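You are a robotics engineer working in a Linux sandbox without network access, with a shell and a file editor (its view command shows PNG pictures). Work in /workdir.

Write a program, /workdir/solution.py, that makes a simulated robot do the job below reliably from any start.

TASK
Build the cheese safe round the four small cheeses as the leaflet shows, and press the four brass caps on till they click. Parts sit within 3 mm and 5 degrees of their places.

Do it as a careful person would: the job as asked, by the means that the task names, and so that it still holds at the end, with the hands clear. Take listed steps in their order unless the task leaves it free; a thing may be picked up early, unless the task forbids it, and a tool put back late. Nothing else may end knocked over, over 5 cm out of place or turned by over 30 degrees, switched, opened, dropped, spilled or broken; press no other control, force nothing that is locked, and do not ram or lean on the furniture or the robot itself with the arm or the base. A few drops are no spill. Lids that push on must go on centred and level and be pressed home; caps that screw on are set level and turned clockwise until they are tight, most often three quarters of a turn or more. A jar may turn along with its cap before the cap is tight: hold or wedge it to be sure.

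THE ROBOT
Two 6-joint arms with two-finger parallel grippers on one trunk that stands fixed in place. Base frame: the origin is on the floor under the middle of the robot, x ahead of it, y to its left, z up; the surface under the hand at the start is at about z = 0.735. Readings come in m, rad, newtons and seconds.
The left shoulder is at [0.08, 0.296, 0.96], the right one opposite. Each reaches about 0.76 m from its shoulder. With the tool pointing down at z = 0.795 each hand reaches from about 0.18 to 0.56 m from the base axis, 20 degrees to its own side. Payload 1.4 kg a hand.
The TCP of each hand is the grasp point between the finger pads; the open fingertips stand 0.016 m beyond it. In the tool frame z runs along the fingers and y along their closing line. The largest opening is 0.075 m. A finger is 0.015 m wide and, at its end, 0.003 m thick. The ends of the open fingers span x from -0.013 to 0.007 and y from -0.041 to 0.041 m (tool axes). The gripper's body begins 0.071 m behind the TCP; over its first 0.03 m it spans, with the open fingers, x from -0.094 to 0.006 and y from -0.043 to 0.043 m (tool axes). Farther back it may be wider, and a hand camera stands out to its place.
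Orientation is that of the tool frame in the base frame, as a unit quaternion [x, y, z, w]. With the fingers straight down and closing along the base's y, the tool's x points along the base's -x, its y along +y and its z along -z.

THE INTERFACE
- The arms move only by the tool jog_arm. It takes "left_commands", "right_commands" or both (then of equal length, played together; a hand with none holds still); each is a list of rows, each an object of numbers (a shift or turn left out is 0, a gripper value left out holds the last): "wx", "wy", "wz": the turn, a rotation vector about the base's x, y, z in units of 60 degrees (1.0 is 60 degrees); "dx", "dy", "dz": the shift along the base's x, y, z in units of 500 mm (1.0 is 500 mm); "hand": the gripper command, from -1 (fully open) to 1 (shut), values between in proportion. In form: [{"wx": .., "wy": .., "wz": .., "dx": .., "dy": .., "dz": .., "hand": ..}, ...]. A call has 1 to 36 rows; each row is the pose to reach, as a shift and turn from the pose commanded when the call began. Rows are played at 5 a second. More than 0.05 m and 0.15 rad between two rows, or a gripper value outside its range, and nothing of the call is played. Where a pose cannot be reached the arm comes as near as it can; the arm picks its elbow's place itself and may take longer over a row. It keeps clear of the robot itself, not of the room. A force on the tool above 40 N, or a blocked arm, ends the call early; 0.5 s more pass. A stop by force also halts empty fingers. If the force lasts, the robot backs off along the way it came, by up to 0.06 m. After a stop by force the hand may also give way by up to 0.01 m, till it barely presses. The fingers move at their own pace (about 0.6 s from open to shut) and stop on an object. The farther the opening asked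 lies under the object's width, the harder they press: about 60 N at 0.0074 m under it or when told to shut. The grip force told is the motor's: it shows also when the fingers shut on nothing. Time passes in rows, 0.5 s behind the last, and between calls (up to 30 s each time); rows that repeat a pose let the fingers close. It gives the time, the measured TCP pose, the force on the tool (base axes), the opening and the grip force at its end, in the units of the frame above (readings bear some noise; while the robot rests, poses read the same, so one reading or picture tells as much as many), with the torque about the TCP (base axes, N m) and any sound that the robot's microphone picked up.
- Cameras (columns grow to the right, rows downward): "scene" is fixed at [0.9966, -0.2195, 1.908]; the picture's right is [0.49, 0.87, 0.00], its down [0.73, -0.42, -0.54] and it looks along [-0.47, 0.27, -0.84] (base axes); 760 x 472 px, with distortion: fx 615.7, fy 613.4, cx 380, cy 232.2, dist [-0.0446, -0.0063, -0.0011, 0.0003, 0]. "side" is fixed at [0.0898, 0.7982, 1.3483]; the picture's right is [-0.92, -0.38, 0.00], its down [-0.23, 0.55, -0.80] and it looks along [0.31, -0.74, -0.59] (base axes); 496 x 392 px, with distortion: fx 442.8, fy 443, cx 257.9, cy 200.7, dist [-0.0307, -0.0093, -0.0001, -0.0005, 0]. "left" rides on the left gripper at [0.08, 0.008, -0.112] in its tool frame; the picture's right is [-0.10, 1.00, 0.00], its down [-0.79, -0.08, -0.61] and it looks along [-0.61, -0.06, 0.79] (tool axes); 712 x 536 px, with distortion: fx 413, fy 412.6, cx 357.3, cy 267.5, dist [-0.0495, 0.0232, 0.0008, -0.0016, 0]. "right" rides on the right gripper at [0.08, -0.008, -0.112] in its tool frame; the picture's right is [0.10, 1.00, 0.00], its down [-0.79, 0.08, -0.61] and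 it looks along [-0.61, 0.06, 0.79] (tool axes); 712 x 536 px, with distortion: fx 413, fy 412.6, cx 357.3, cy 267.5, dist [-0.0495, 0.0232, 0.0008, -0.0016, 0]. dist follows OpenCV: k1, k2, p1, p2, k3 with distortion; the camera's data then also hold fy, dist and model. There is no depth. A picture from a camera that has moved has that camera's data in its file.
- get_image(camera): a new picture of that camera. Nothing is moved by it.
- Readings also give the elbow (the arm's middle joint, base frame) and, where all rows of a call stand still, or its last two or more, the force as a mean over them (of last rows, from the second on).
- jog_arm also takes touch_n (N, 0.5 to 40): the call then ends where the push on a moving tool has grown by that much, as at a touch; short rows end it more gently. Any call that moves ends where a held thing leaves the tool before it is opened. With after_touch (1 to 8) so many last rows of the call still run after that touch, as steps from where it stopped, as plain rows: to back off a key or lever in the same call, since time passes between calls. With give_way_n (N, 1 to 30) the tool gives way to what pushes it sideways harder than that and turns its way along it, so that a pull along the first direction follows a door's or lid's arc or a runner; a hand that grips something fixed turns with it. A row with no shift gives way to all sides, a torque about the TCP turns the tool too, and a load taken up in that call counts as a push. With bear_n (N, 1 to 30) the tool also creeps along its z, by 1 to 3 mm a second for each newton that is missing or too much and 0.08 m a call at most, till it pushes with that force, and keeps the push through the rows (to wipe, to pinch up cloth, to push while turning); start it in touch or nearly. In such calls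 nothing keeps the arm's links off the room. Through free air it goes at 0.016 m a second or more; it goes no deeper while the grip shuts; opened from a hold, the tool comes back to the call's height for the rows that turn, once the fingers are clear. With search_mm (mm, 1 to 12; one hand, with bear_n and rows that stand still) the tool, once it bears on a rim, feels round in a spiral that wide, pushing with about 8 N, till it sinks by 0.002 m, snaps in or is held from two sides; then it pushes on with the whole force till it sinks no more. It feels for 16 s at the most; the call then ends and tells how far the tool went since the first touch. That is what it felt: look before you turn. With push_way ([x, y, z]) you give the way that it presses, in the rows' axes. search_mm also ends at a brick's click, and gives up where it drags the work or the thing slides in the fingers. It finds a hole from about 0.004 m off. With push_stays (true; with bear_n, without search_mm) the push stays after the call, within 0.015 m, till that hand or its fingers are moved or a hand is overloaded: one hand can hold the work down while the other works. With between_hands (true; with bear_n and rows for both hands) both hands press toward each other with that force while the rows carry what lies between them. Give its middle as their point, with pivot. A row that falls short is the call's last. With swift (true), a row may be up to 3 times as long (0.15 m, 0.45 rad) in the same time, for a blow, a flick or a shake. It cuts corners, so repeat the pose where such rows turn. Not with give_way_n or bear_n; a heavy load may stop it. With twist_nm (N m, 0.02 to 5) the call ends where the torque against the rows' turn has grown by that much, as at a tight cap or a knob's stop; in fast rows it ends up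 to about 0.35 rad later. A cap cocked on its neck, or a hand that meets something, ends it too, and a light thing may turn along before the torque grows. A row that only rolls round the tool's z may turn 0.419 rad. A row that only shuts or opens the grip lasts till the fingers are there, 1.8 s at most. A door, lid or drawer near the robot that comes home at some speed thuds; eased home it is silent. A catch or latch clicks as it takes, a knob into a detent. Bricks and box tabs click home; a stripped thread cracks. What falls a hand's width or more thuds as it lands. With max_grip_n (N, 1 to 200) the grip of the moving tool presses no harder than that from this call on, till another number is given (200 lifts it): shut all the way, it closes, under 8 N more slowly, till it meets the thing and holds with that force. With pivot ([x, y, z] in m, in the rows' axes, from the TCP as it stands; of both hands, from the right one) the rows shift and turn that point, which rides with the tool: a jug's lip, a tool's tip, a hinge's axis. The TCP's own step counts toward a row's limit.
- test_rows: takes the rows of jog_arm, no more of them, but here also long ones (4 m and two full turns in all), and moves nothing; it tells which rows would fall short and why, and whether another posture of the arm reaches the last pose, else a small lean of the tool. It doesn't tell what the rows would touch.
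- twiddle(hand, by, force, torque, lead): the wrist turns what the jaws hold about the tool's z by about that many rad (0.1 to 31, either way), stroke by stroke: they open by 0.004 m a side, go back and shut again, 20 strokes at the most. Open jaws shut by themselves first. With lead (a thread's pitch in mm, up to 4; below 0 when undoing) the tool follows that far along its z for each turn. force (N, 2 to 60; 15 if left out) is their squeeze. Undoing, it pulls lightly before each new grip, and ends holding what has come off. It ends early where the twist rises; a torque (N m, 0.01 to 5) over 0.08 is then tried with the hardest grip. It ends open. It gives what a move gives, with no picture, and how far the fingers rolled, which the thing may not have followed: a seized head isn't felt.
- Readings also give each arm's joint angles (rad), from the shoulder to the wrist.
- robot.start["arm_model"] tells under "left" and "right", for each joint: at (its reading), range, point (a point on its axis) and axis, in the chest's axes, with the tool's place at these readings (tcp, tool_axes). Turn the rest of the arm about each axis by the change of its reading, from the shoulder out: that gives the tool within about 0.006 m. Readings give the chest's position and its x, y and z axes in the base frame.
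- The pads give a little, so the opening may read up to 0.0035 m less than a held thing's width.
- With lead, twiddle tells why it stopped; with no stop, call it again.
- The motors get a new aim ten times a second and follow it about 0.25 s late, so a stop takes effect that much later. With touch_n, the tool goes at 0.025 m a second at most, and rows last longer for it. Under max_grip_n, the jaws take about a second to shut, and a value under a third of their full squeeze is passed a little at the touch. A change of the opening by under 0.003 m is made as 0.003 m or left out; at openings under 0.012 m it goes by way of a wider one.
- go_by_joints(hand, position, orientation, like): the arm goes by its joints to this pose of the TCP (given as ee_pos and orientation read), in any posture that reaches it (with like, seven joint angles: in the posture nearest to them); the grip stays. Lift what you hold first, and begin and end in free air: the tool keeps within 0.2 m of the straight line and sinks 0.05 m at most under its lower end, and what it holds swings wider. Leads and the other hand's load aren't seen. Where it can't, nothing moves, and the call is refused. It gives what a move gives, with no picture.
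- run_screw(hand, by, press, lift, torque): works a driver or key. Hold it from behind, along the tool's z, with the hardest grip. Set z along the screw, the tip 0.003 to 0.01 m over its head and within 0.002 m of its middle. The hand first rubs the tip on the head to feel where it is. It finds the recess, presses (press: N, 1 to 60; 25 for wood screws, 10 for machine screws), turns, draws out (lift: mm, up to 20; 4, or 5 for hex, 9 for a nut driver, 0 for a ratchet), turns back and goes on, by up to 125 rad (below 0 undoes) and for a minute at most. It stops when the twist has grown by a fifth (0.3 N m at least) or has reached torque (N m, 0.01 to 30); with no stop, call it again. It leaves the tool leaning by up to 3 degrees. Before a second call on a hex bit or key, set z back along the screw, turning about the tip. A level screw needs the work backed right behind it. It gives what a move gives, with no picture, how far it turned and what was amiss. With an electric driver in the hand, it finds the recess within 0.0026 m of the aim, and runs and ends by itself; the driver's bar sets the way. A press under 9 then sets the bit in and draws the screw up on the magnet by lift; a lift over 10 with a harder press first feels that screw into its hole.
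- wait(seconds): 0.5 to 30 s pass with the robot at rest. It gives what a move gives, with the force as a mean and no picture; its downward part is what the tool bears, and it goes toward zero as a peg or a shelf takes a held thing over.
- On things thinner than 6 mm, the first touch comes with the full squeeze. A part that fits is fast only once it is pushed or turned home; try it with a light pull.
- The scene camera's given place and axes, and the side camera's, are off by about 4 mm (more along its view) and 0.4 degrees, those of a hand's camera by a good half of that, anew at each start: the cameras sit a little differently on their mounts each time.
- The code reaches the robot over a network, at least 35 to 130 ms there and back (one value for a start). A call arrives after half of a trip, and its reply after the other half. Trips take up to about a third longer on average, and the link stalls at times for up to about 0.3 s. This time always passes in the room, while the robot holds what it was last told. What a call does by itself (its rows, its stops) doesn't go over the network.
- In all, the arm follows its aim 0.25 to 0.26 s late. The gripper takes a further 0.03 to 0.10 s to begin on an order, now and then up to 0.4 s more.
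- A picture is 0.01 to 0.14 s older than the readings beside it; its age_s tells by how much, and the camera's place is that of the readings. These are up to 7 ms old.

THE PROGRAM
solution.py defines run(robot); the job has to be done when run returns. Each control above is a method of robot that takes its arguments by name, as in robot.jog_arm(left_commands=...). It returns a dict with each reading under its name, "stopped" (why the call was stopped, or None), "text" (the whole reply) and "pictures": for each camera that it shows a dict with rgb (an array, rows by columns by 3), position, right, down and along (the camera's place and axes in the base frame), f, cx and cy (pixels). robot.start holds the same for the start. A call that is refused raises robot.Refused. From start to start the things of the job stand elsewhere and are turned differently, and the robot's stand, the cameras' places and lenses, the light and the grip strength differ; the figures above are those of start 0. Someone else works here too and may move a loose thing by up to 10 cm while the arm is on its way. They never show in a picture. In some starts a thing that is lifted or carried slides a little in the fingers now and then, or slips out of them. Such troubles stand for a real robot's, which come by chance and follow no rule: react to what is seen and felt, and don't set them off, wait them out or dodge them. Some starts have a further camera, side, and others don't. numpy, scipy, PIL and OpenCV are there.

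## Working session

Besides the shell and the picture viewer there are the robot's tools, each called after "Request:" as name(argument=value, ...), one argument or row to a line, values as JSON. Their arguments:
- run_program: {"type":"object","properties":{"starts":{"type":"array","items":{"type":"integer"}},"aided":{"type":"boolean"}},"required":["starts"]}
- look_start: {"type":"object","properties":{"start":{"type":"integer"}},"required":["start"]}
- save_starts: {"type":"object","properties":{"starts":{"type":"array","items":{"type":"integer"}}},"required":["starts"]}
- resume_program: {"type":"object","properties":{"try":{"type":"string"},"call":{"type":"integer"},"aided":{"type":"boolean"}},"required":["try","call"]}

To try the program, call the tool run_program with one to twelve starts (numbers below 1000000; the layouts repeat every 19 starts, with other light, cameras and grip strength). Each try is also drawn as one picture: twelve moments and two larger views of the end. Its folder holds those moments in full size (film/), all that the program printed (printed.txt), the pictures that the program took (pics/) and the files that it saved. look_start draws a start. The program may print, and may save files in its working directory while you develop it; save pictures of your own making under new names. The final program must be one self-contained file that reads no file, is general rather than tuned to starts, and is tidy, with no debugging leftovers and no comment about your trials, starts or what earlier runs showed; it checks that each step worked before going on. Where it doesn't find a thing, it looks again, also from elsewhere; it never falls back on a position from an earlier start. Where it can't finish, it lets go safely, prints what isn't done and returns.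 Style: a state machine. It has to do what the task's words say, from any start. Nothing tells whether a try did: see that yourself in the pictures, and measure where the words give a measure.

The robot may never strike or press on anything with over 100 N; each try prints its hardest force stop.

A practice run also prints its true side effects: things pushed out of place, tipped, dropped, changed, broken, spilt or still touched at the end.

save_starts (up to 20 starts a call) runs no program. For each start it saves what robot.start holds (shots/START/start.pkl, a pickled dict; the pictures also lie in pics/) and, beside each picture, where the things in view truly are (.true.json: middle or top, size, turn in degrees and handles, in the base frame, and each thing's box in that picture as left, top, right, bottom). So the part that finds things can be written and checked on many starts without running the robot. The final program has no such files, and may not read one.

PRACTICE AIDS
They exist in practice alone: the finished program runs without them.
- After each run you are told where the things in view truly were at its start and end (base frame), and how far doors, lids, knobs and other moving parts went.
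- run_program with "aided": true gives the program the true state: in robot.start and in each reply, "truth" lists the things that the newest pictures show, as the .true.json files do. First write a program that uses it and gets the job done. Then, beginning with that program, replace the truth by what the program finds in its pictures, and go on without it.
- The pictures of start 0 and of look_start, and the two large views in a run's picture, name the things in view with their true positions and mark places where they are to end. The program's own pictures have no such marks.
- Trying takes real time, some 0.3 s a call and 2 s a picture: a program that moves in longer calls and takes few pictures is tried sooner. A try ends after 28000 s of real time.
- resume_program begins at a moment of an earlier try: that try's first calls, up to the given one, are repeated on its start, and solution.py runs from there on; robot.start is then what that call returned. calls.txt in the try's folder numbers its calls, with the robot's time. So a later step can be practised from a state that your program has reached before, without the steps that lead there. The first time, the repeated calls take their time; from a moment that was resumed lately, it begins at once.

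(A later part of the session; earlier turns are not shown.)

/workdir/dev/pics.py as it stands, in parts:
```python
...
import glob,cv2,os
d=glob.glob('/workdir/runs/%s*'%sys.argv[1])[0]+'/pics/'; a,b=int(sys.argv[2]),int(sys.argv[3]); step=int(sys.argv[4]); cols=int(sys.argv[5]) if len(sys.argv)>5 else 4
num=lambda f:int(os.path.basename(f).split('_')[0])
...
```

View /workdir/v/a.png

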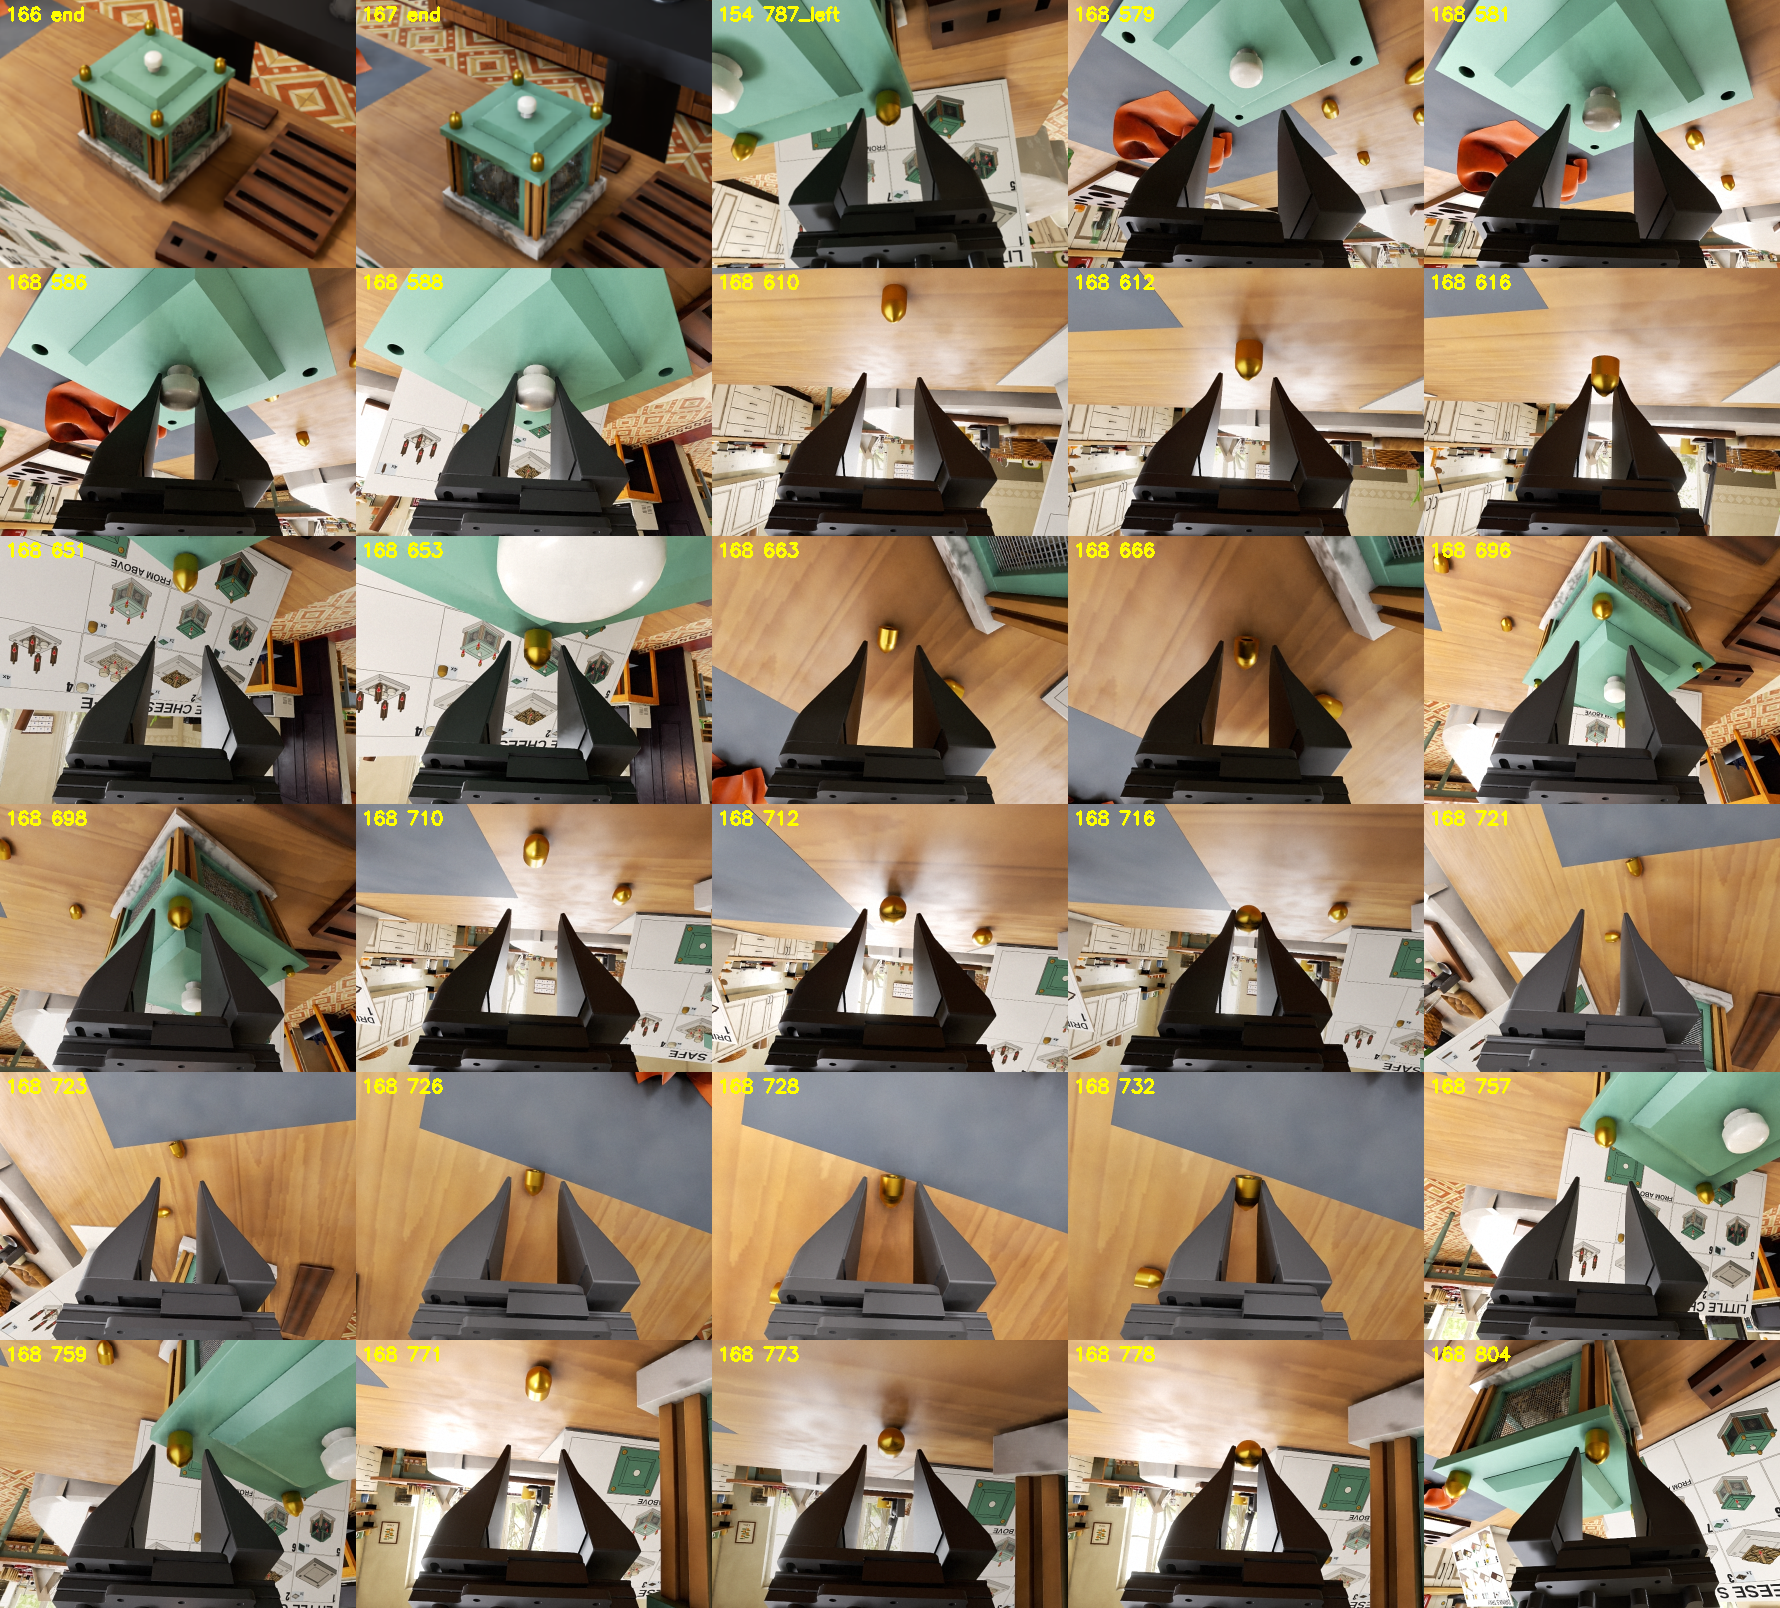

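```bash
cd /workdir && sed -n 1,20p solution.py && grep -n -i -E "start [0-9]|trial|debug|todo|aided|truth|earlier run|imwrite|imread|pickle|np\.load|np\.save|sleep" solution.py; grep -n "print(" solution.py; python3 -m pyflakes solution.py 2>&1 | head -3
```

```text
"""Build the little cheese safe: rack, cheeses, posts, panels, roof and caps, in the leaflet's order."""
import collections
import contextlib
import functools
import itertools
from types import SimpleNamespace

import cv2
import numpy as np
from scipy.spatial import ConvexHull
from scipy.spatial.transform import Rotation

MM = 0.001
DEG = np.pi / 180
UP = np.array([0.0, 0.0, 1.0])
SIDES = ("left", "right")
TABLE = 0.735


# ---------------------------------------------------------------- rigid motions
2164:                print("mishap:", trouble)
2639:        print("Not done: " + undone if undone else "The cheese safe is built.")
python3.13: No module named pyflakes
```

Request:
run_program(
  starts=[169,4012,20987,77341,310556,918273],
)

```text
start 169: the program ran to its end; ended at 1359 s after 727 calls; force stops 0; side effects: none; picture: runs/053_start169/film.png
truly, at the start (base frame, m): marble base middle [0.439, 0.068, 0.749], turned -91.0 degrees; grooved post middle [0.551, 0.363, 0.815], turned -91.0 degrees; grooved post middle [0.55, 0.311, 0.815], turned -91.0 degrees; grooved post middle [0.549, 0.259, 0.815], turned -91.0 degrees; grooved post middle [0.548, 0.207, 0.815], turned -91.0 degrees; slatted rack middle [0.504, -0.108, 0.759], turned -84.0 degrees; small round cheese middle [0.606, 0.111, 0.748], turned 159.0 degrees; small round cheese middle [0.235, 0.133, 0.752], turned -168.0 degrees; small round cheese middle [0.398, -0.124, 0.748], turned 144.0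 degrees; small round cheese middle [0.259, -0.083, 0.756], turned 117.0 degrees; mesh panel middle [0.274, 0.291, 0.794], turned -94.0 degrees; mesh panel middle [0.324, 0.288, 0.794], turned -94.0 degrees; mesh panel middle [0.374, 0.284, 0.794], turned -94.0 degrees; mesh panel middle [0.424, 0.281, 0.794], turned -94.0 degrees; green roof middle [0.332, -0.291, 0.759], turned 171.0 degrees; brass acorn cap middle [0.6, -0.105, 0.744], turned 157.0 degrees
truly, at the end (base frame, m): marble base middle [0.439, 0.068, 0.749], turned -91.0 degrees; grooved post middle [0.508, -0.003, 0.821], turned -92.0 degrees; grooved post middle [0.367, -0.002, 0.821], turned -91.0 degrees; grooved post middle [0.51, 0.137, 0.821], turned -91.0 degrees; grooved post middle [0.369, 0.139, 0.821], turned -91.0 degrees; slatted rack middle [0.439, 0.068, 0.781], turned 90.0 degrees; small round cheese middle [0.408, 0.038, 0.78], turned -152.0 degrees; small round cheese middle [0.41, 0.098, 0.78], turned -15.0 degrees; small round cheese middle [0.468, 0.099, 0.78], turned 158.0 degrees; small round cheese middle [0.469, 0.038, 0.78], turned 147.0 degrees; mesh panel middle [0.509, 0.067, 0.817], turned -91.0 degrees; mesh panel middle [0.368, 0.069, 0.817], turned 89.0 degrees; mesh panel middle [0.439, 0.139, 0.817], turned -1.0 degrees; mesh panel middle [0.437, -0.002, 0.817], turned 0.0 degrees; green roof middle [0.438, 0.068, 0.898], turned 179.0 degrees; brass acorn cap middle [0.51, 0.138, 0.897], turned 158.0 degrees
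mishap: the cheese did not go down
mishap: stopped in row 3 (right hand): the held thing left the tool; the commanded pose is now the measured one
The cheese safe is built.

start 4012: the program ran to its end; ended at 1417 s after 750 calls; force stops 0; side effects: none; picture: runs/053_start4012/film.png
truly, at the start (base frame, m): marble base middle [0.482, 0.047, 0.749], turned -90.0 degrees; grooved post middle [0.613, 0.35, 0.815], turned -93.0 degrees; grooved post middle [0.611, 0.298, 0.815], turned -93.0 degrees; grooved post middle [0.608, 0.246, 0.815], turned -93.0 degrees; grooved post middle [0.606, 0.194, 0.815], turned -93.0 degrees; slatted rack middle [0.571, -0.136, 0.759], turned -90.0 degrees; small round cheese middle [0.353, 0.105, 0.756], turned -151.0 degrees; small round cheese middle [0.44, 0.175, 0.748], turned -174.0 degrees; small round cheese middle [0.305, 0.174, 0.756], turned 83.0 degrees; small round cheese middle [0.33, -0.058, 0.756], turned 120.0 degrees; mesh panel middle [0.333, 0.287, 0.794], turned -90.0 degrees; mesh panel middle [0.383, 0.287, 0.794], turned -90.0 degrees; mesh panel middle [0.433, 0.287, 0.794], turned -90.0 degrees; mesh panel middle [0.483, 0.287, 0.794], turned -90.0 degrees; green roof middle [0.408, -0.308, 0.759], turned 89.0 degrees; brass acorn cap middle [0.36, -0.129, 0.744], turned 23.0 degrees
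truly, at the end (base frame, m): marble base middle [0.482, 0.047, 0.749], turned -90.0 degrees; grooved post middle [0.552, 0.117, 0.821], turned -180.0 degrees; grooved post middle [0.412, 0.117, 0.821], turned -90.0 degrees; grooved post middle [0.412, -0.023, 0.821], turned -90.0 degrees; grooved post middle [0.552, -0.023, 0.821], turned -90.0 degrees; slatted rack middle [0.482, 0.047, 0.781], turned -90.0 degrees; small round cheese middle [0.452, 0.076, 0.78], turned 177.0 degrees; small round cheese middle [0.451, 0.017, 0.78], turned 141.0 degrees; small round cheese middle [0.511, 0.077, 0.78], turned -80.0 degrees; small round cheese middle [0.511, 0.017, 0.78], turned 132.0 degrees; mesh panel middle [0.552, 0.046, 0.817], turned -90.0 degrees; mesh panel middle [0.412, 0.046, 0.817], turned 90.0 degrees; mesh panel middle [0.481, 0.116, 0.817], turned 0.0 degrees; mesh panel middle [0.482, -0.024, 0.817], turned 180.0 degrees; green roof middle [0.482, 0.047, 0.898], turned 90.0 degrees; brass acorn cap middle [0.552, -0.024, 0.898], turned -168.0 degrees
mishap: the rack did not go down
mishap: the cheese sits askew
The cheese safe is built.

start 20987: the program ran to its end; ended at 1342 s after 720 calls; force stops 0; side effects: none; picture: runs/053_start20987/film.png
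truly, at the start (base frame, m): marble base middle [0.482, 0.097, 0.749], turned -90.0 degrees; grooved post middle [0.591, 0.386, 0.815], turned -74.0 degrees; grooved post middle [0.605, 0.336, 0.815], turned -74.0 degrees; grooved post middle [0.619, 0.286, 0.815], turned -74.0 degrees; grooved post middle [0.632, 0.236, 0.815], turned -74.0 degrees; slatted rack middle [0.565, -0.095, 0.759], turned -81.0 degrees; small round cheese middle [0.339, 0.218, 0.756], turned -29.0 degrees; small round cheese middle [0.316, 0.145, 0.756], turned 153.0 degrees; small round cheese middle [0.307, 0.06, 0.756], turned 76.0 degrees; small round cheese middle [0.326, -0.009, 0.756], turned 118.0 degrees; mesh panel middle [0.333, 0.337, 0.794], turned -90.0 degrees; mesh panel middle [0.383, 0.337, 0.794], turned -90.0 degrees; mesh panel middle [0.433, 0.337, 0.794], turned -90.0 degrees; mesh panel middle [0.483, 0.337, 0.794], turned -90.0 degrees; green roof middle [0.388, -0.186, 0.759], turned -87.0 degrees; brass acorn cap middle [0.54, -0.21, 0.744], turned 87.0 degrees
truly, at the end (base frame, m): marble base middle [0.482, 0.097, 0.749], turned -90.0 degrees; grooved post middle [0.552, 0.027, 0.821], turned -90.0 degrees; grooved post middle [0.412, 0.027, 0.821], turned -90.0 degrees; grooved post middle [0.412, 0.167, 0.821], turned -90.0 degrees; grooved post middle [0.552, 0.167, 0.821], turned 180.0 degrees; slatted rack middle [0.483, 0.098, 0.781], turned -90.0 degrees; small round cheese middle [0.514, 0.128, 0.78], turned 121.0 degrees; small round cheese middle [0.453, 0.128, 0.78], turned -133.0 degrees; small round cheese middle [0.453, 0.068, 0.78], turned -117.0 degrees; small round cheese middle [0.512, 0.068, 0.78], turned 115.0 degrees; mesh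 panel middle [0.552, 0.098, 0.817], turned -90.0 degrees; mesh panel middle [0.481, 0.027, 0.817], turned -180.0 degrees; mesh panel middle [0.481, 0.167, 0.817], turned -180.0 degrees; mesh panel middle [0.411, 0.098, 0.817], turned 90.0 degrees; green roof middle [0.481, 0.098, 0.898], turned -90.0 degrees; brass acorn cap middle [0.552, 0.027, 0.897], turned -147.0 degrees
The cheese safe is built.

start 77341: the program ran to its end; ended at 1482 s after 789 calls; force stops 0; side effects: none; picture: runs/053_start77341/film.png
truly, at the start (base frame, m): marble base middle [0.482, 0.097, 0.749], turned -90.0 degrees; grooved post middle [0.591, 0.386, 0.815], turned -74.0 degrees; grooved post middle [0.605, 0.336, 0.815], turned -74.0 degrees; grooved post middle [0.619, 0.286, 0.815], turned -74.0 degrees; grooved post middle [0.632, 0.236, 0.815], turned -74.0 degrees; slatted rack middle [0.565, -0.095, 0.759], turned -81.0 degrees; small round cheese middle [0.339, 0.218, 0.756], turned -29.0 degrees; small round cheese middle [0.316, 0.145, 0.756], turned 153.0 degrees; small round cheese middle [0.307, 0.06, 0.756], turned 76.0 degrees; small round cheese middle [0.326, -0.009, 0.756], turned 118.0 degrees; mesh panel middle [0.333, 0.337, 0.794], turned -90.0 degrees; mesh panel middle [0.383, 0.337, 0.794], turned -90.0 degrees; mesh panel middle [0.433, 0.337, 0.794], turned -90.0 degrees; mesh panel middle [0.483, 0.337, 0.794], turned -90.0 degrees; green roof middle [0.388, -0.186, 0.759], turned -87.0 degrees; brass acorn cap middle [0.54, -0.21, 0.744], turned 87.0 degrees
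truly, at the end (base frame, m): marble base middle [0.482, 0.097, 0.749], turned -90.0 degrees; grooved post middle [0.412, 0.167, 0.821], turned -90.0 degrees; grooved post middle [0.552, 0.167, 0.821], turned 180.0 degrees; slatted rack middle [0.482, 0.098, 0.781], turned -90.0 degrees; small round cheese middle [0.512, 0.128, 0.78], turned 121.0 degrees; small round cheese middle [0.453, 0.127, 0.78], turned 172.0 degrees; mesh panel middle [0.552, 0.097, 0.817], turned -90.0 degrees; mesh panel middle [0.481, 0.027, 0.817], turned 180.0 degrees; mesh panel middle [0.481, 0.167, 0.817], turned 180.0 degrees; mesh panel middle [0.412, 0.097, 0.817], turned 90.0 degrees; green roof middle [0.482, 0.098, 0.898], turned -90.0 degrees; brass acorn cap middle [0.552, 0.027, 0.897], turned -151.0 degrees; brass acorn cap middle [0.412, 0.167, 0.897], turned -139.0 degrees; brass acorn cap middle [0.552, 0.167, 0.897], turned 122.0 degrees; brass acorn cap middle [0.412, 0.027, 0.897], turned -148.0 degrees; orange napkin middle [0.452, -0.44, 0.753], its own corners [[0.469, -0.393, 0.736], [0.494, -0.474, 0.743], [0.496, -0.452, 0.771], [0.372, -0.367, 0.736]], 27% lying open
mishap: the post did not go down
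mishap: the panel sits askew
The cheese safe is built.

start 310556: the program ran to its end; ended at 1527 s after 815 calls; force stops 0; side effects: none; picture: runs/053_start310556/film.png
truly, at the start (base frame, m): marble base middle [0.435, 0.042, 0.749], turned -91.0 degrees; grooved post middle [0.526, 0.342, 0.815], turned -91.0 degrees; grooved post middle [0.525, 0.29, 0.815], turned -91.0 degrees; grooved post middle [0.524, 0.238, 0.815], turned -91.0 degrees; grooved post middle [0.523, 0.186, 0.815], turned -91.0 degrees; slatted rack middle [0.505, -0.149, 0.759], turned -95.0 degrees; small round cheese middle [0.283, 0.152, 0.756], turned 168.0 degrees; small round cheese middle [0.264, 0.089, 0.756], turned -21.0 degrees; small round cheese middle [0.262, 0.019, 0.756], turned 49.0 degrees; small round cheese middle [0.261, -0.051, 0.756], turned 119.0 degrees; mesh panel middle [0.299, 0.28, 0.794], turned -91.0 degrees; mesh panel middle [0.348, 0.279, 0.794], turned -91.0 degrees; mesh panel middle [0.398, 0.277, 0.794], turned -91.0 degrees; mesh panel middle [0.448, 0.276, 0.794], turned -91.0 degrees; green roof middle [0.325, -0.205, 0.759], turned -92.0 degrees; brass acorn cap middle [0.58, -0.053, 0.744], turned 95.0 degrees
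truly, at the end (base frame, m): marble base middle [0.435, 0.042, 0.749], turned -91.0 degrees; grooved post middle [0.363, -0.027, 0.821], turned 178.0 degrees; grooved post middle [0.366, 0.113, 0.821], turned -92.0 degrees; grooved post middle [0.507, 0.11, 0.821], turned -2.0 degrees; grooved post middle [0.503, -0.03, 0.821], turned -1.0 degrees; slatted rack middle [0.434, 0.042, 0.781], turned -92.0 degrees; small round cheese middle [0.403, 0.014, 0.78], turned 122.0 degrees; small round cheese middle [0.465, 0.072, 0.78], turned 162.0 degrees; small round cheese middle [0.406, 0.074, 0.78], turned 122.0 degrees; small round cheese middle [0.464, 0.01, 0.78], turned 25.0 degrees; mesh panel middle [0.505, 0.04, 0.817], turned -91.0 degrees; mesh panel middle [0.436, 0.112, 0.817], turned 179.0 degrees; mesh panel middle [0.365, 0.044, 0.817], turned 89.0 degrees; mesh panel middle [0.433, -0.028, 0.817], turned 179.0 degrees; green roof middle [0.435, 0.042, 0.898], turned -92.0 degrees; brass acorn cap middle [0.503, -0.03, 0.897], turned -135.0 degrees
mishap: the panel sits askew
The cheese safe is built.

start 918273: the program ran to its end; ended at 2921 s after 1617 calls; force stops 0; side effects: none; picture: runs/053_start918273/film.png
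truly, at the start (base frame, m): marble base middle [0.482, 0.047, 0.749], turned -90.0 degrees; grooved post middle [0.613, 0.35, 0.815], turned -93.0 degrees; grooved post middle [0.611, 0.298, 0.815], turned -93.0 degrees; grooved post middle [0.608, 0.246, 0.815], turned -93.0 degrees; grooved post middle [0.606, 0.194, 0.815], turned -93.0 degrees; slatted rack middle [0.571, -0.136, 0.759], turned -90.0 degrees; small round cheese middle [0.353, 0.105, 0.756], turned -151.0 degrees; small round cheese middle [0.44, 0.175, 0.748], turned -174.0 degrees; small round cheese middle [0.305, 0.174, 0.756], turned 83.0 degrees; small round cheese middle [0.33, -0.058, 0.756], turned 120.0 degrees; mesh panel middle [0.333, 0.287, 0.794], turned -90.0 degrees; mesh panel middle [0.383, 0.287, 0.794], turned -90.0 degrees; mesh panel middle [0.433, 0.287, 0.794], turned -90.0 degrees; mesh panel middle [0.483, 0.287, 0.794], turned -90.0 degrees; green roof middle [0.408, -0.308, 0.759], turned 89.0 degrees; brass acorn cap middle [0.36, -0.129, 0.744], turned 23.0 degrees
truly, at the end (base frame, m): marble base middle [0.482, 0.047, 0.749], turned -90.0 degrees; grooved post middle [0.552, 0.121, 0.822], turned -180.0 degrees; grooved post middle [0.412, 0.117, 0.821], turned -90.0 degrees; grooved post middle [0.412, -0.023, 0.821], turned -93.0 degrees; grooved post middle [0.552, -0.027, 0.822], turned -90.0 degrees; slatted rack middle [0.483, 0.048, 0.781], turned -90.0 degrees; small round cheese middle [0.454, 0.078, 0.78], turned 154.0 degrees; small round cheese middle [0.479, -0.133, 0.754], turned -134.0 degrees; small round cheese middle [0.511, 0.08, 0.78], turned -133.0 degrees; small round cheese middle [0.514, 0.021, 0.78], turned 134.0 degrees;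 mesh panel middle [0.333, 0.287, 0.794], turned -90.0 degrees; mesh panel middle [0.554, 0.048, 0.838], turned -89.0 degrees; mesh panel middle [0.433, 0.287, 0.794], turned -90.0 degrees; mesh panel middle [0.483, 0.287, 0.794], turned -90.0 degrees; green roof middle [0.408, -0.308, 0.759], turned 89.0 degrees; brass acorn cap middle [0.36, -0.129, 0.744], turned 23.0 degrees
mishap: stopped in row 36 (left hand): the held thing left the tool; the commanded pose is now the measured one
mishap: the cheese sits askew
mishap: missed the cheese
mishap: stopped in row 5 (left hand): the held thing left the tool; the commanded pose is now the measured one
mishap: the panel rests on a post
mishap: the panel did not go down
mishap: the panel rests on a post
mishap: the panel did not go down
mishap: the panel did not go down
mishap: the panel did not go down
mishap: the panel rests on a post
mishap: the panel rests on a post
mishap: the panel is caught on something
mishap: the panel rests on a post
mishap: the panel did not go down
mishap: the panel did not go down
mishap: the panel rests on a post
mishap: the panel rests on a post
mishap: the panel sits askew
mishap: the panel rests on a post
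mishap: the panel rests on a post
mishap: the panel rests on a post
mishap: the panel rests on a post
mishap: the panel sits askew
mishap: the panel sits askew
Not done: 4 x panel, 1 x roof, 4 x cap
```

View /workdir/runs/053_start918273/film.png

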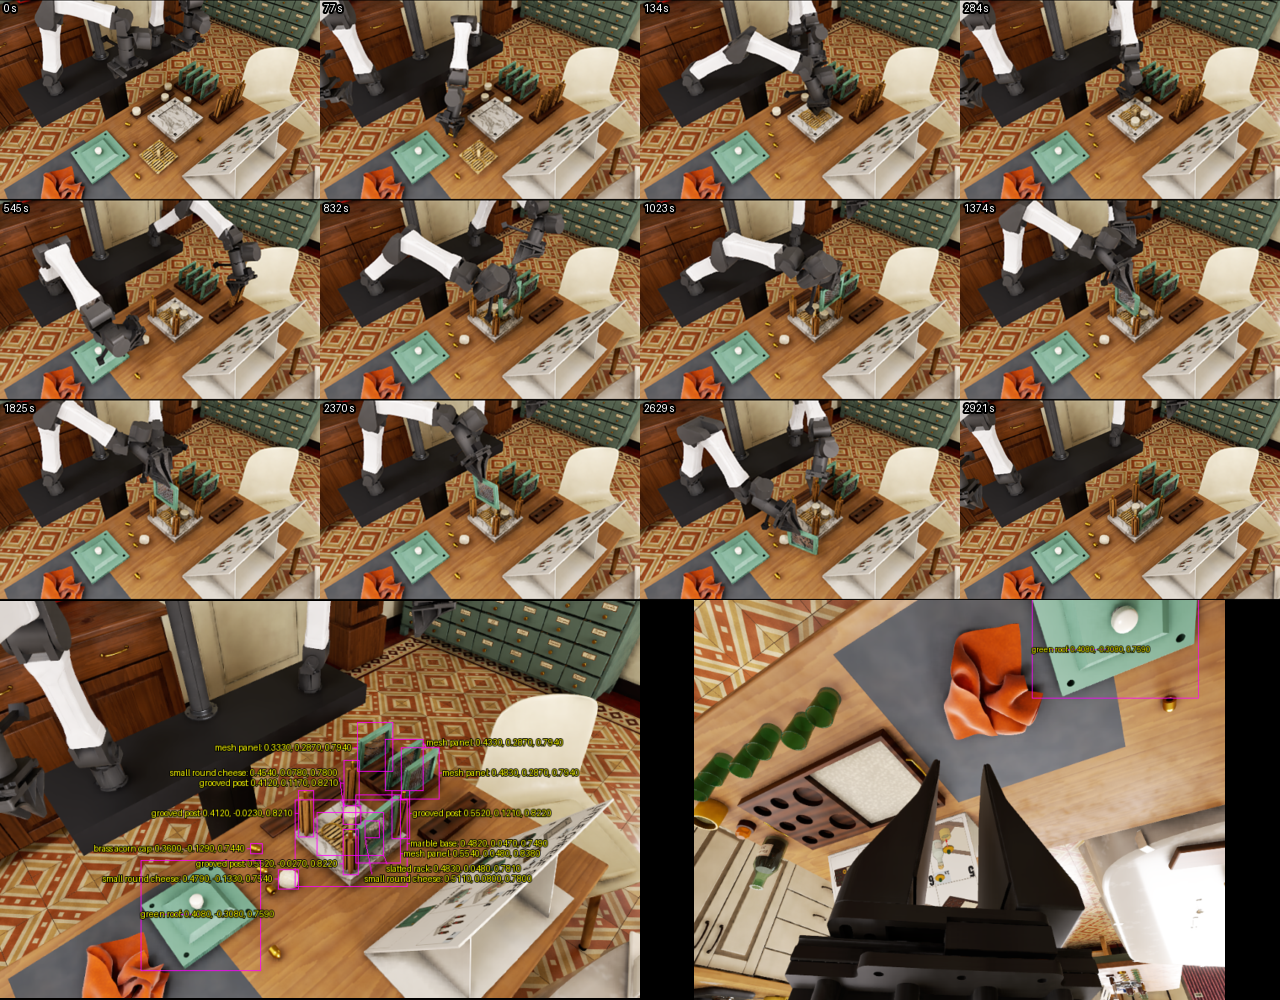

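```bash
cd /workdir; ls runs/053_start918273/pics | sed 's/\..*//' | sort -n | uniq | awk -F_ '$1>50 && $1<520' | sed 's/_left/l/;s/_right/r/;s/_scene/S/;s/_side/D/' | tr '\n' ' '
```

```text
055r 057r 062r 065r 069l 070r 081l 082r 086l 087r 090r 096l 098l 103l 105l 109r 110l 115r 116l 121r 122l 125r 126l 130l 132l 137l 140l 144r 145l 147r 148l 152r 153l 156r 157l 162l 165l 169l 171l 175r 176l 179r 180l 184r 185l 188r 189l 193l 195l 202l 209r 210l 213l 215r 221l 223l 233l 235l 241l 246r 247l 250l 252l 259l 261l 264r 265l 267r 268l 278r 279l 282r 283l 287l 289l 293l 295l 297r 298l 308r 309l 312r 313l 316l 319l 323l 325l 328r 329l 338r 339l 342r 343l 346l 348l 352l 354l 359r 360l 371r 372l 375r 376l 380r 382r 385r 389r 391r 397r 399r 402l 403r 405l 406r 413l 414r 419l 420r 425l 426r 431l 432r 438l 439r 445r 448l 449r 451l 452r 458l 459r 465l 466r 471l 472r 477l 478r 483l 484r 491l 492r 497l 498r 503l 504r 509l 510r 515l 516r 
```

```bash
cd /workdir && cat > dev/ps.py <<'EOF'
import sys,glob,cv2,numpy as np
# ps.py RUN cols n n n : raw pictures of a run
d=glob.glob('/workdir/runs/%s*'%sys.argv[1])[0]; c=int(sys.argv[2]); w=min(712,1780//c); tiles=[]
for n in sys.argv[3:]:
    f=glob.glob(d+'/pics/%03d_*.png'%int(n))[0]
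    t=cv2.resize(cv2.imread(f)[:400],(w,w*400//712),interpolation=cv2.INTER_AREA); cv2.putText(t,f.split('/')[-1][:-4],(5,20),0,.6,(0,255,255),2); tiles.append(t)
while len(tiles)%c: tiles.append(tiles[0]*0)
cv2.imwrite('/workdir/v/a.png',np.vstack([np.hstack(tiles[i:i+c]) for i in range(0,len(tiles),c)]))
EOF
python3 dev/ps.py 053_start918273 4 193 195 202 209 210 213 215 221 223 233 235 241 246 247 250 252 264 265 278 297
```

```text
(no output)
```

View /workdir/v/a.png

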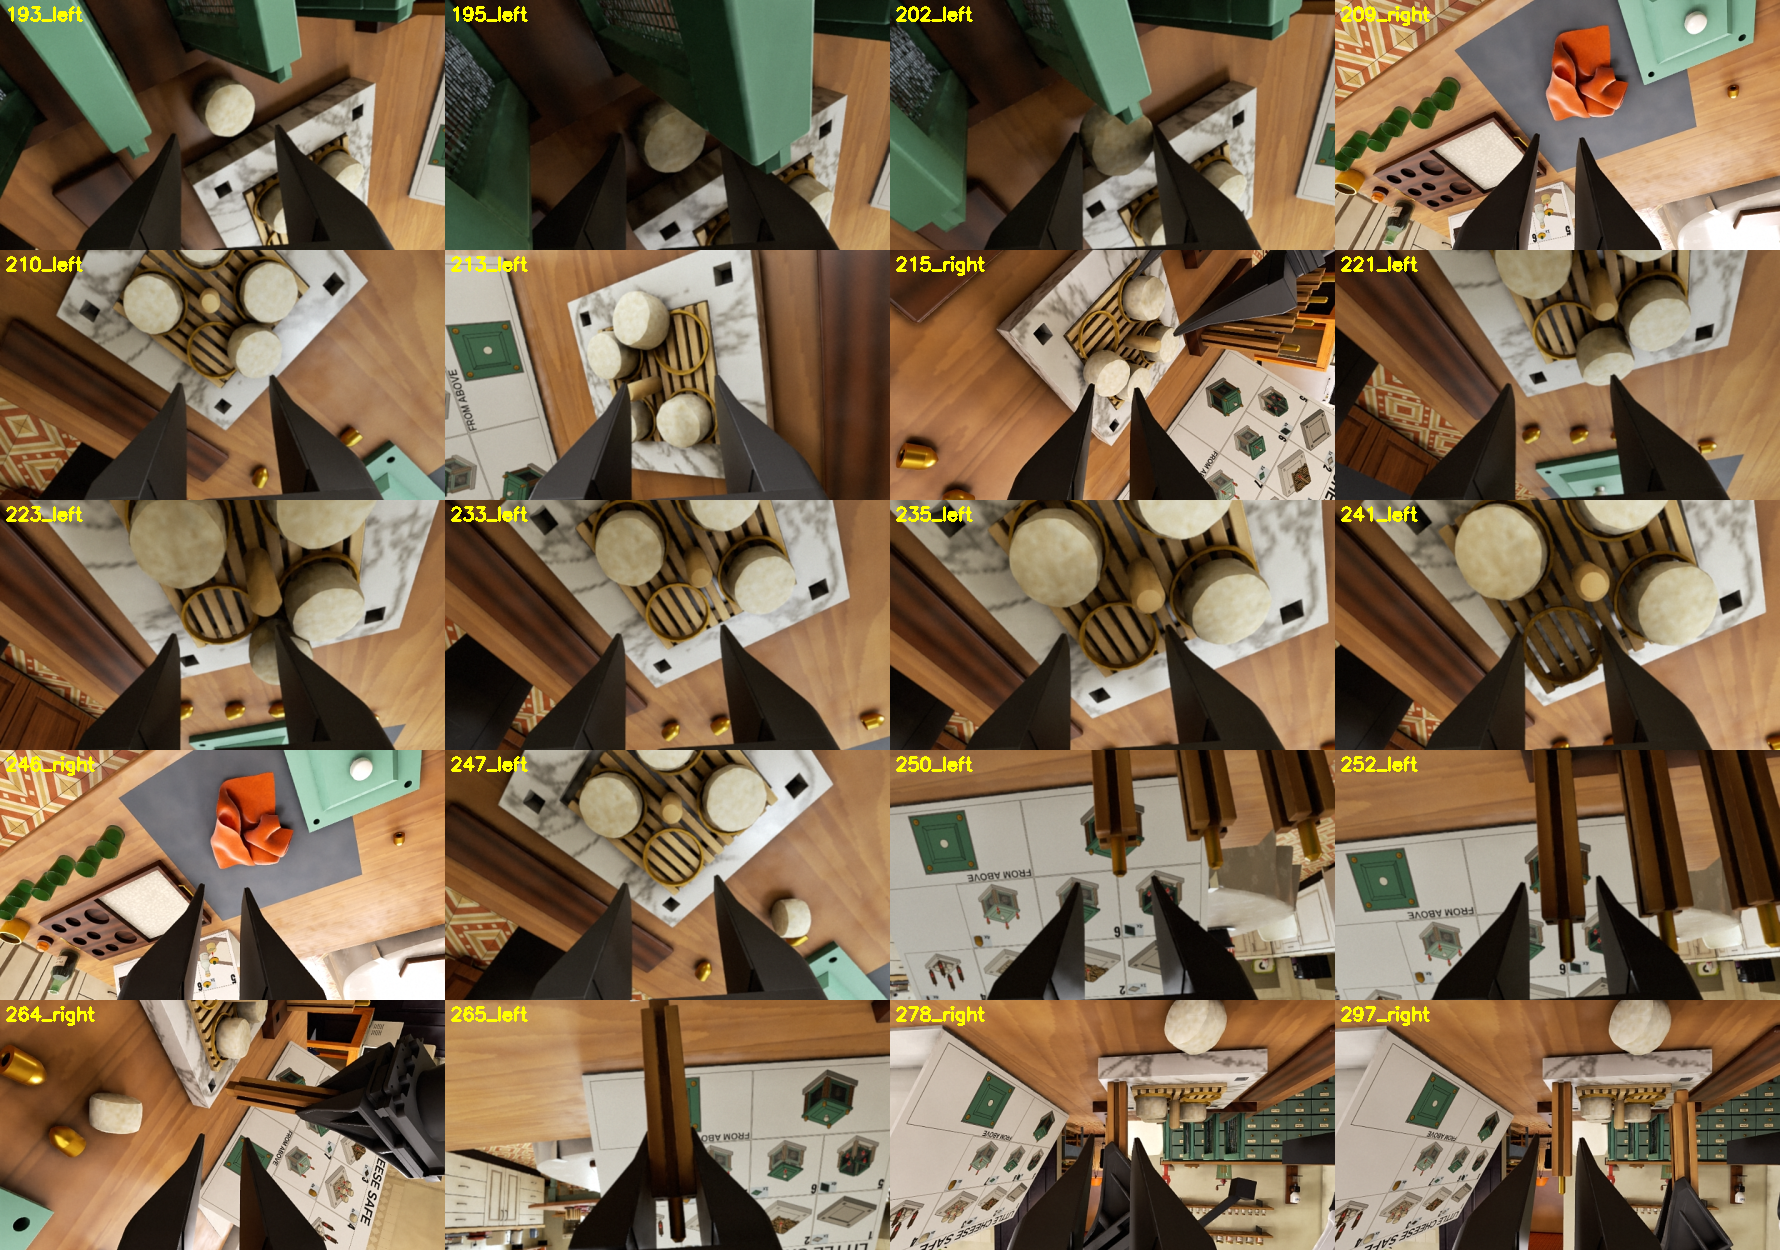

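```bash
cd /workdir && python3 dev/ps.py 053_start918273 4 375 380 382 385 389 391 397 399 402 403 405 406 413 414 419 425 431 438 439 445
```

```text
(no output)
```

View /workdir/v/a.png

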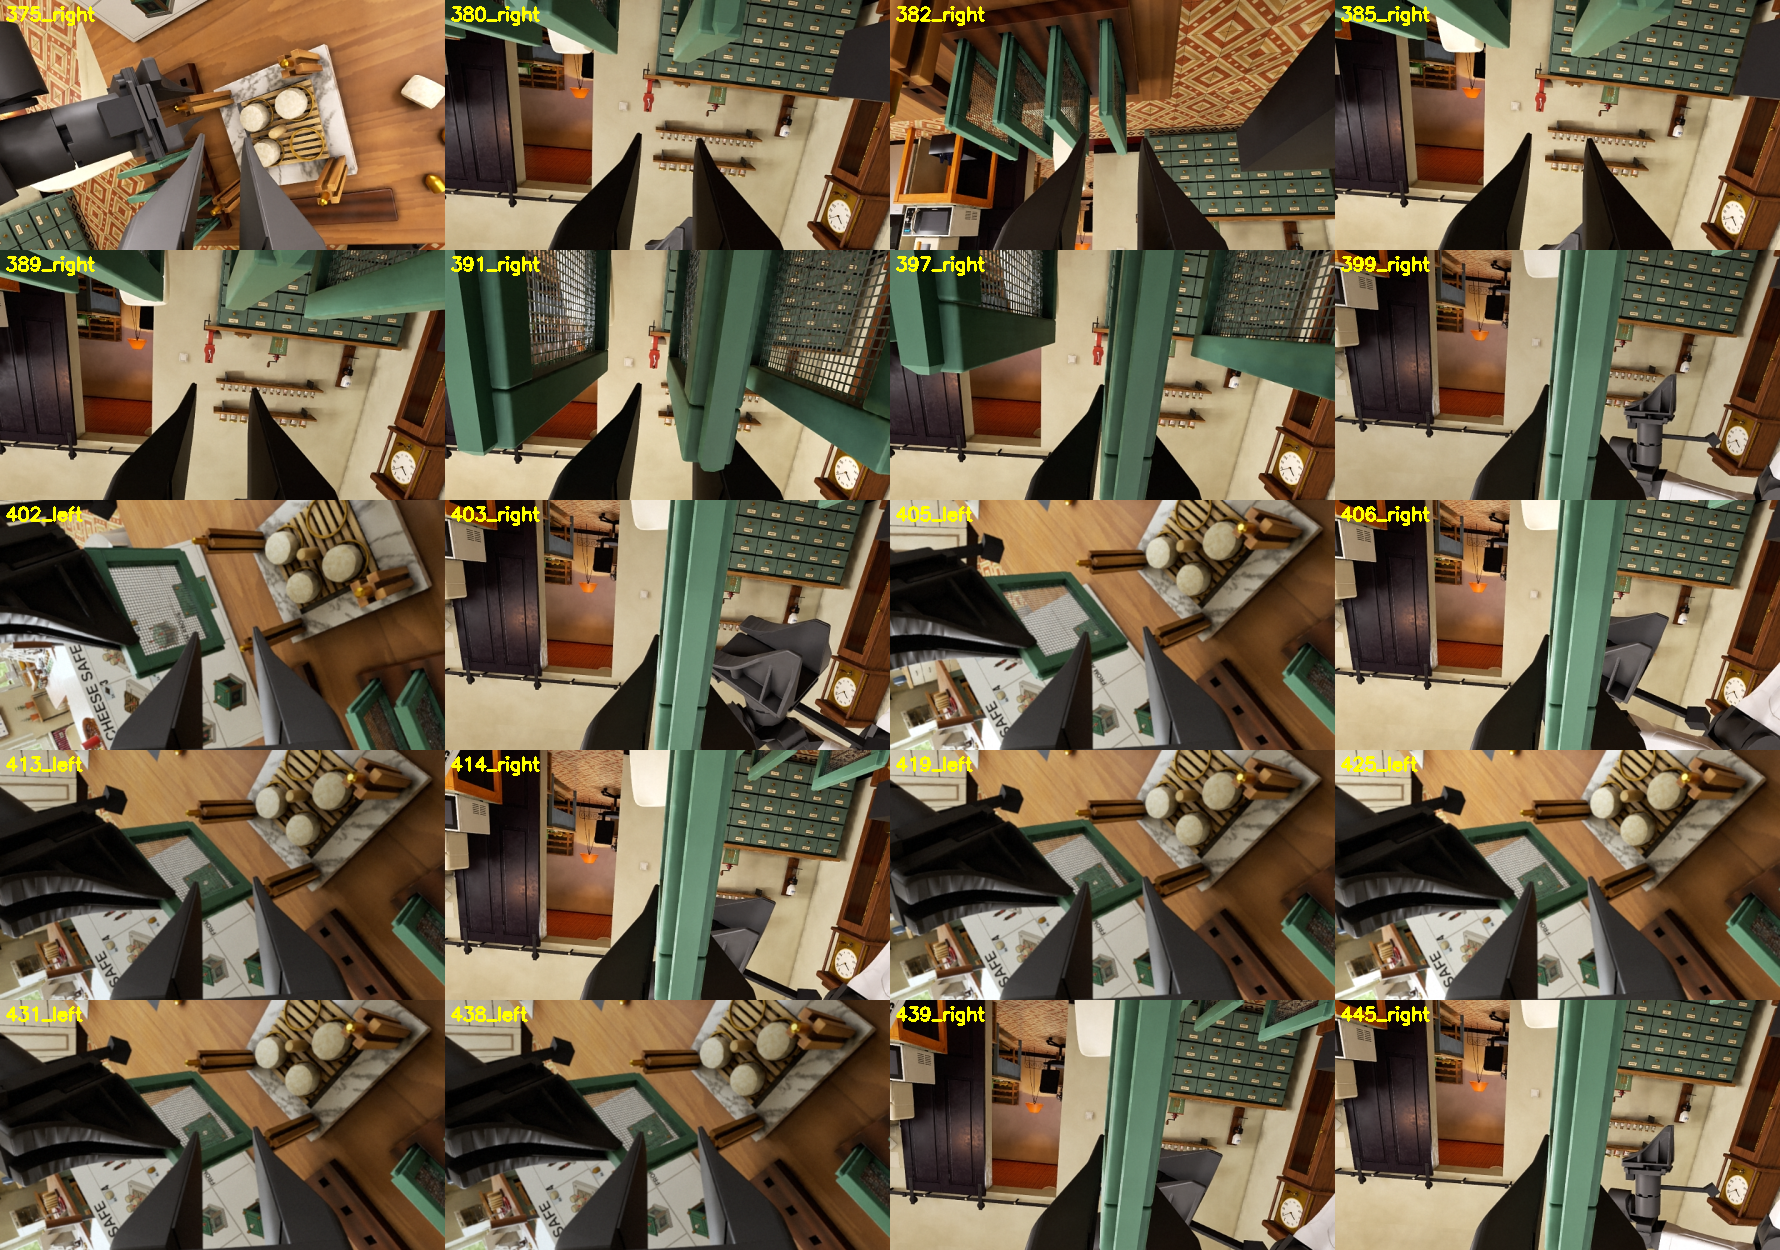

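```bash
cd /workdir && cp solution.py /workdir/dev/final_051.py && cat dev/batch.py && cp dev/batch.py solution.py
```

```text
exec(open('/workdir/dev/rig.py').read())
def run(robot):
    t0=time.process_time(); cell=Cell(Counted(robot)); b=Builder(cell); drive(b,b.begin,most=9); print(CALLS[0],'calls',round(time.process_time()-t0),'s cpu')
```

Request:
run_program(
  starts=[918273],
  aided=true,
)

```text
start 918273: the program ran to its end; ended at 1680 s after 910 calls; force stops 0; side effects: none; picture: runs/054_start918273/film.png
truly, at the start (base frame, m): marble base middle [0.482, 0.047, 0.749], turned -90.0 degrees; grooved post middle [0.613, 0.35, 0.815], turned -93.0 degrees; grooved post middle [0.611, 0.298, 0.815], turned -93.0 degrees; grooved post middle [0.608, 0.246, 0.815], turned -93.0 degrees; grooved post middle [0.606, 0.194, 0.815], turned -93.0 degrees; slatted rack middle [0.571, -0.136, 0.759], turned -90.0 degrees; small round cheese middle [0.353, 0.105, 0.756], turned -151.0 degrees; small round cheese middle [0.44, 0.175, 0.748], turned -174.0 degrees; small round cheese middle [0.305, 0.174, 0.756], turned 83.0 degrees; small round cheese middle [0.33, -0.058, 0.756], turned 120.0 degrees; mesh panel middle [0.333, 0.287, 0.794], turned -90.0 degrees; mesh panel middle [0.383, 0.287, 0.794], turned -90.0 degrees; mesh panel middle [0.433, 0.287, 0.794], turned -90.0 degrees; mesh panel middle [0.483, 0.287, 0.794], turned -90.0 degrees; green roof middle [0.408, -0.308, 0.759], turned 89.0 degrees; brass acorn cap middle [0.36, -0.129, 0.744], turned 23.0 degrees
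truly, at the end (base frame, m): marble base middle [0.482, 0.047, 0.749], turned -90.0 degrees; grooved post middle [0.552, 0.117, 0.821], turned -180.0 degrees; grooved post middle [0.412, 0.117, 0.821], turned -90.0 degrees; grooved post middle [0.412, -0.023, 0.821], turned -90.0 degrees; grooved post middle [0.552, -0.023, 0.821], turned -90.0 degrees; slatted rack middle [0.482, 0.047, 0.781], turned -89.0 degrees; small round cheese middle [0.452, 0.075, 0.78], turned 179.0 degrees; small round cheese middle [0.452, 0.015, 0.78], turned 157.0 degrees; small round cheese middle [0.511, 0.078, 0.78], turned -123.0 degrees; small round cheese middle [0.512, 0.017, 0.78], turned 135.0 degrees; mesh panel middle [0.552, 0.047, 0.817], turned -90.0 degrees; mesh panel middle [0.412, 0.047, 0.817], turned 90.0 degrees; mesh panel middle [0.481, 0.116, 0.817], turned 0.0 degrees; mesh panel middle [0.482, -0.023, 0.817], turned -180.0 degrees; green roof middle [0.482, 0.048, 0.897], turned 90.0 degrees; brass acorn cap middle [0.412, 0.117, 0.897], turned -141.0 degrees
T 29 stopped in row 6 (left hand): the held thing left the tool; 
T 44 stopped in row 7 (right hand): the held thing left the tool;
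T 170 the cheese did not go down
T 215 the cheese did not go down
T 486 the panel sits askew
T 530 the panel sits askew
The cheese safe is built.
910 calls 154 s cpu
```

```bash
cd /workdir && cp dev/final_051.py solution.py && cmp solution.py /tmp/final_051.py && ls runs/053_start918273/pics | sed 's/\..*//' | sort -n | uniq | awk -F_ '$1>445 && $1<800 && $2=="left"{print $1}' | tr '\n' ' '; python3 dev/ps.py 053_start918273 4 448 458 471 483 491 503 515 $(ls runs/053_start918273/pics | sed 's/\..*//' | sort -n | uniq | awk -F_ '$1>520 && $1<800 && $2=="left"{print $1}' | awk 'NR%5==0' | head -9)
```

```text
448 451 458 465 471 477 483 491 497 503 509 515 524 532 535 542 549 555 561 567 574 581 587 593 599 610 613 620 626 632 638 645 652 658 664 670 676 685 694 715 721 727 731 737 745 748 751 758 764 771 777 783 791 797 
```

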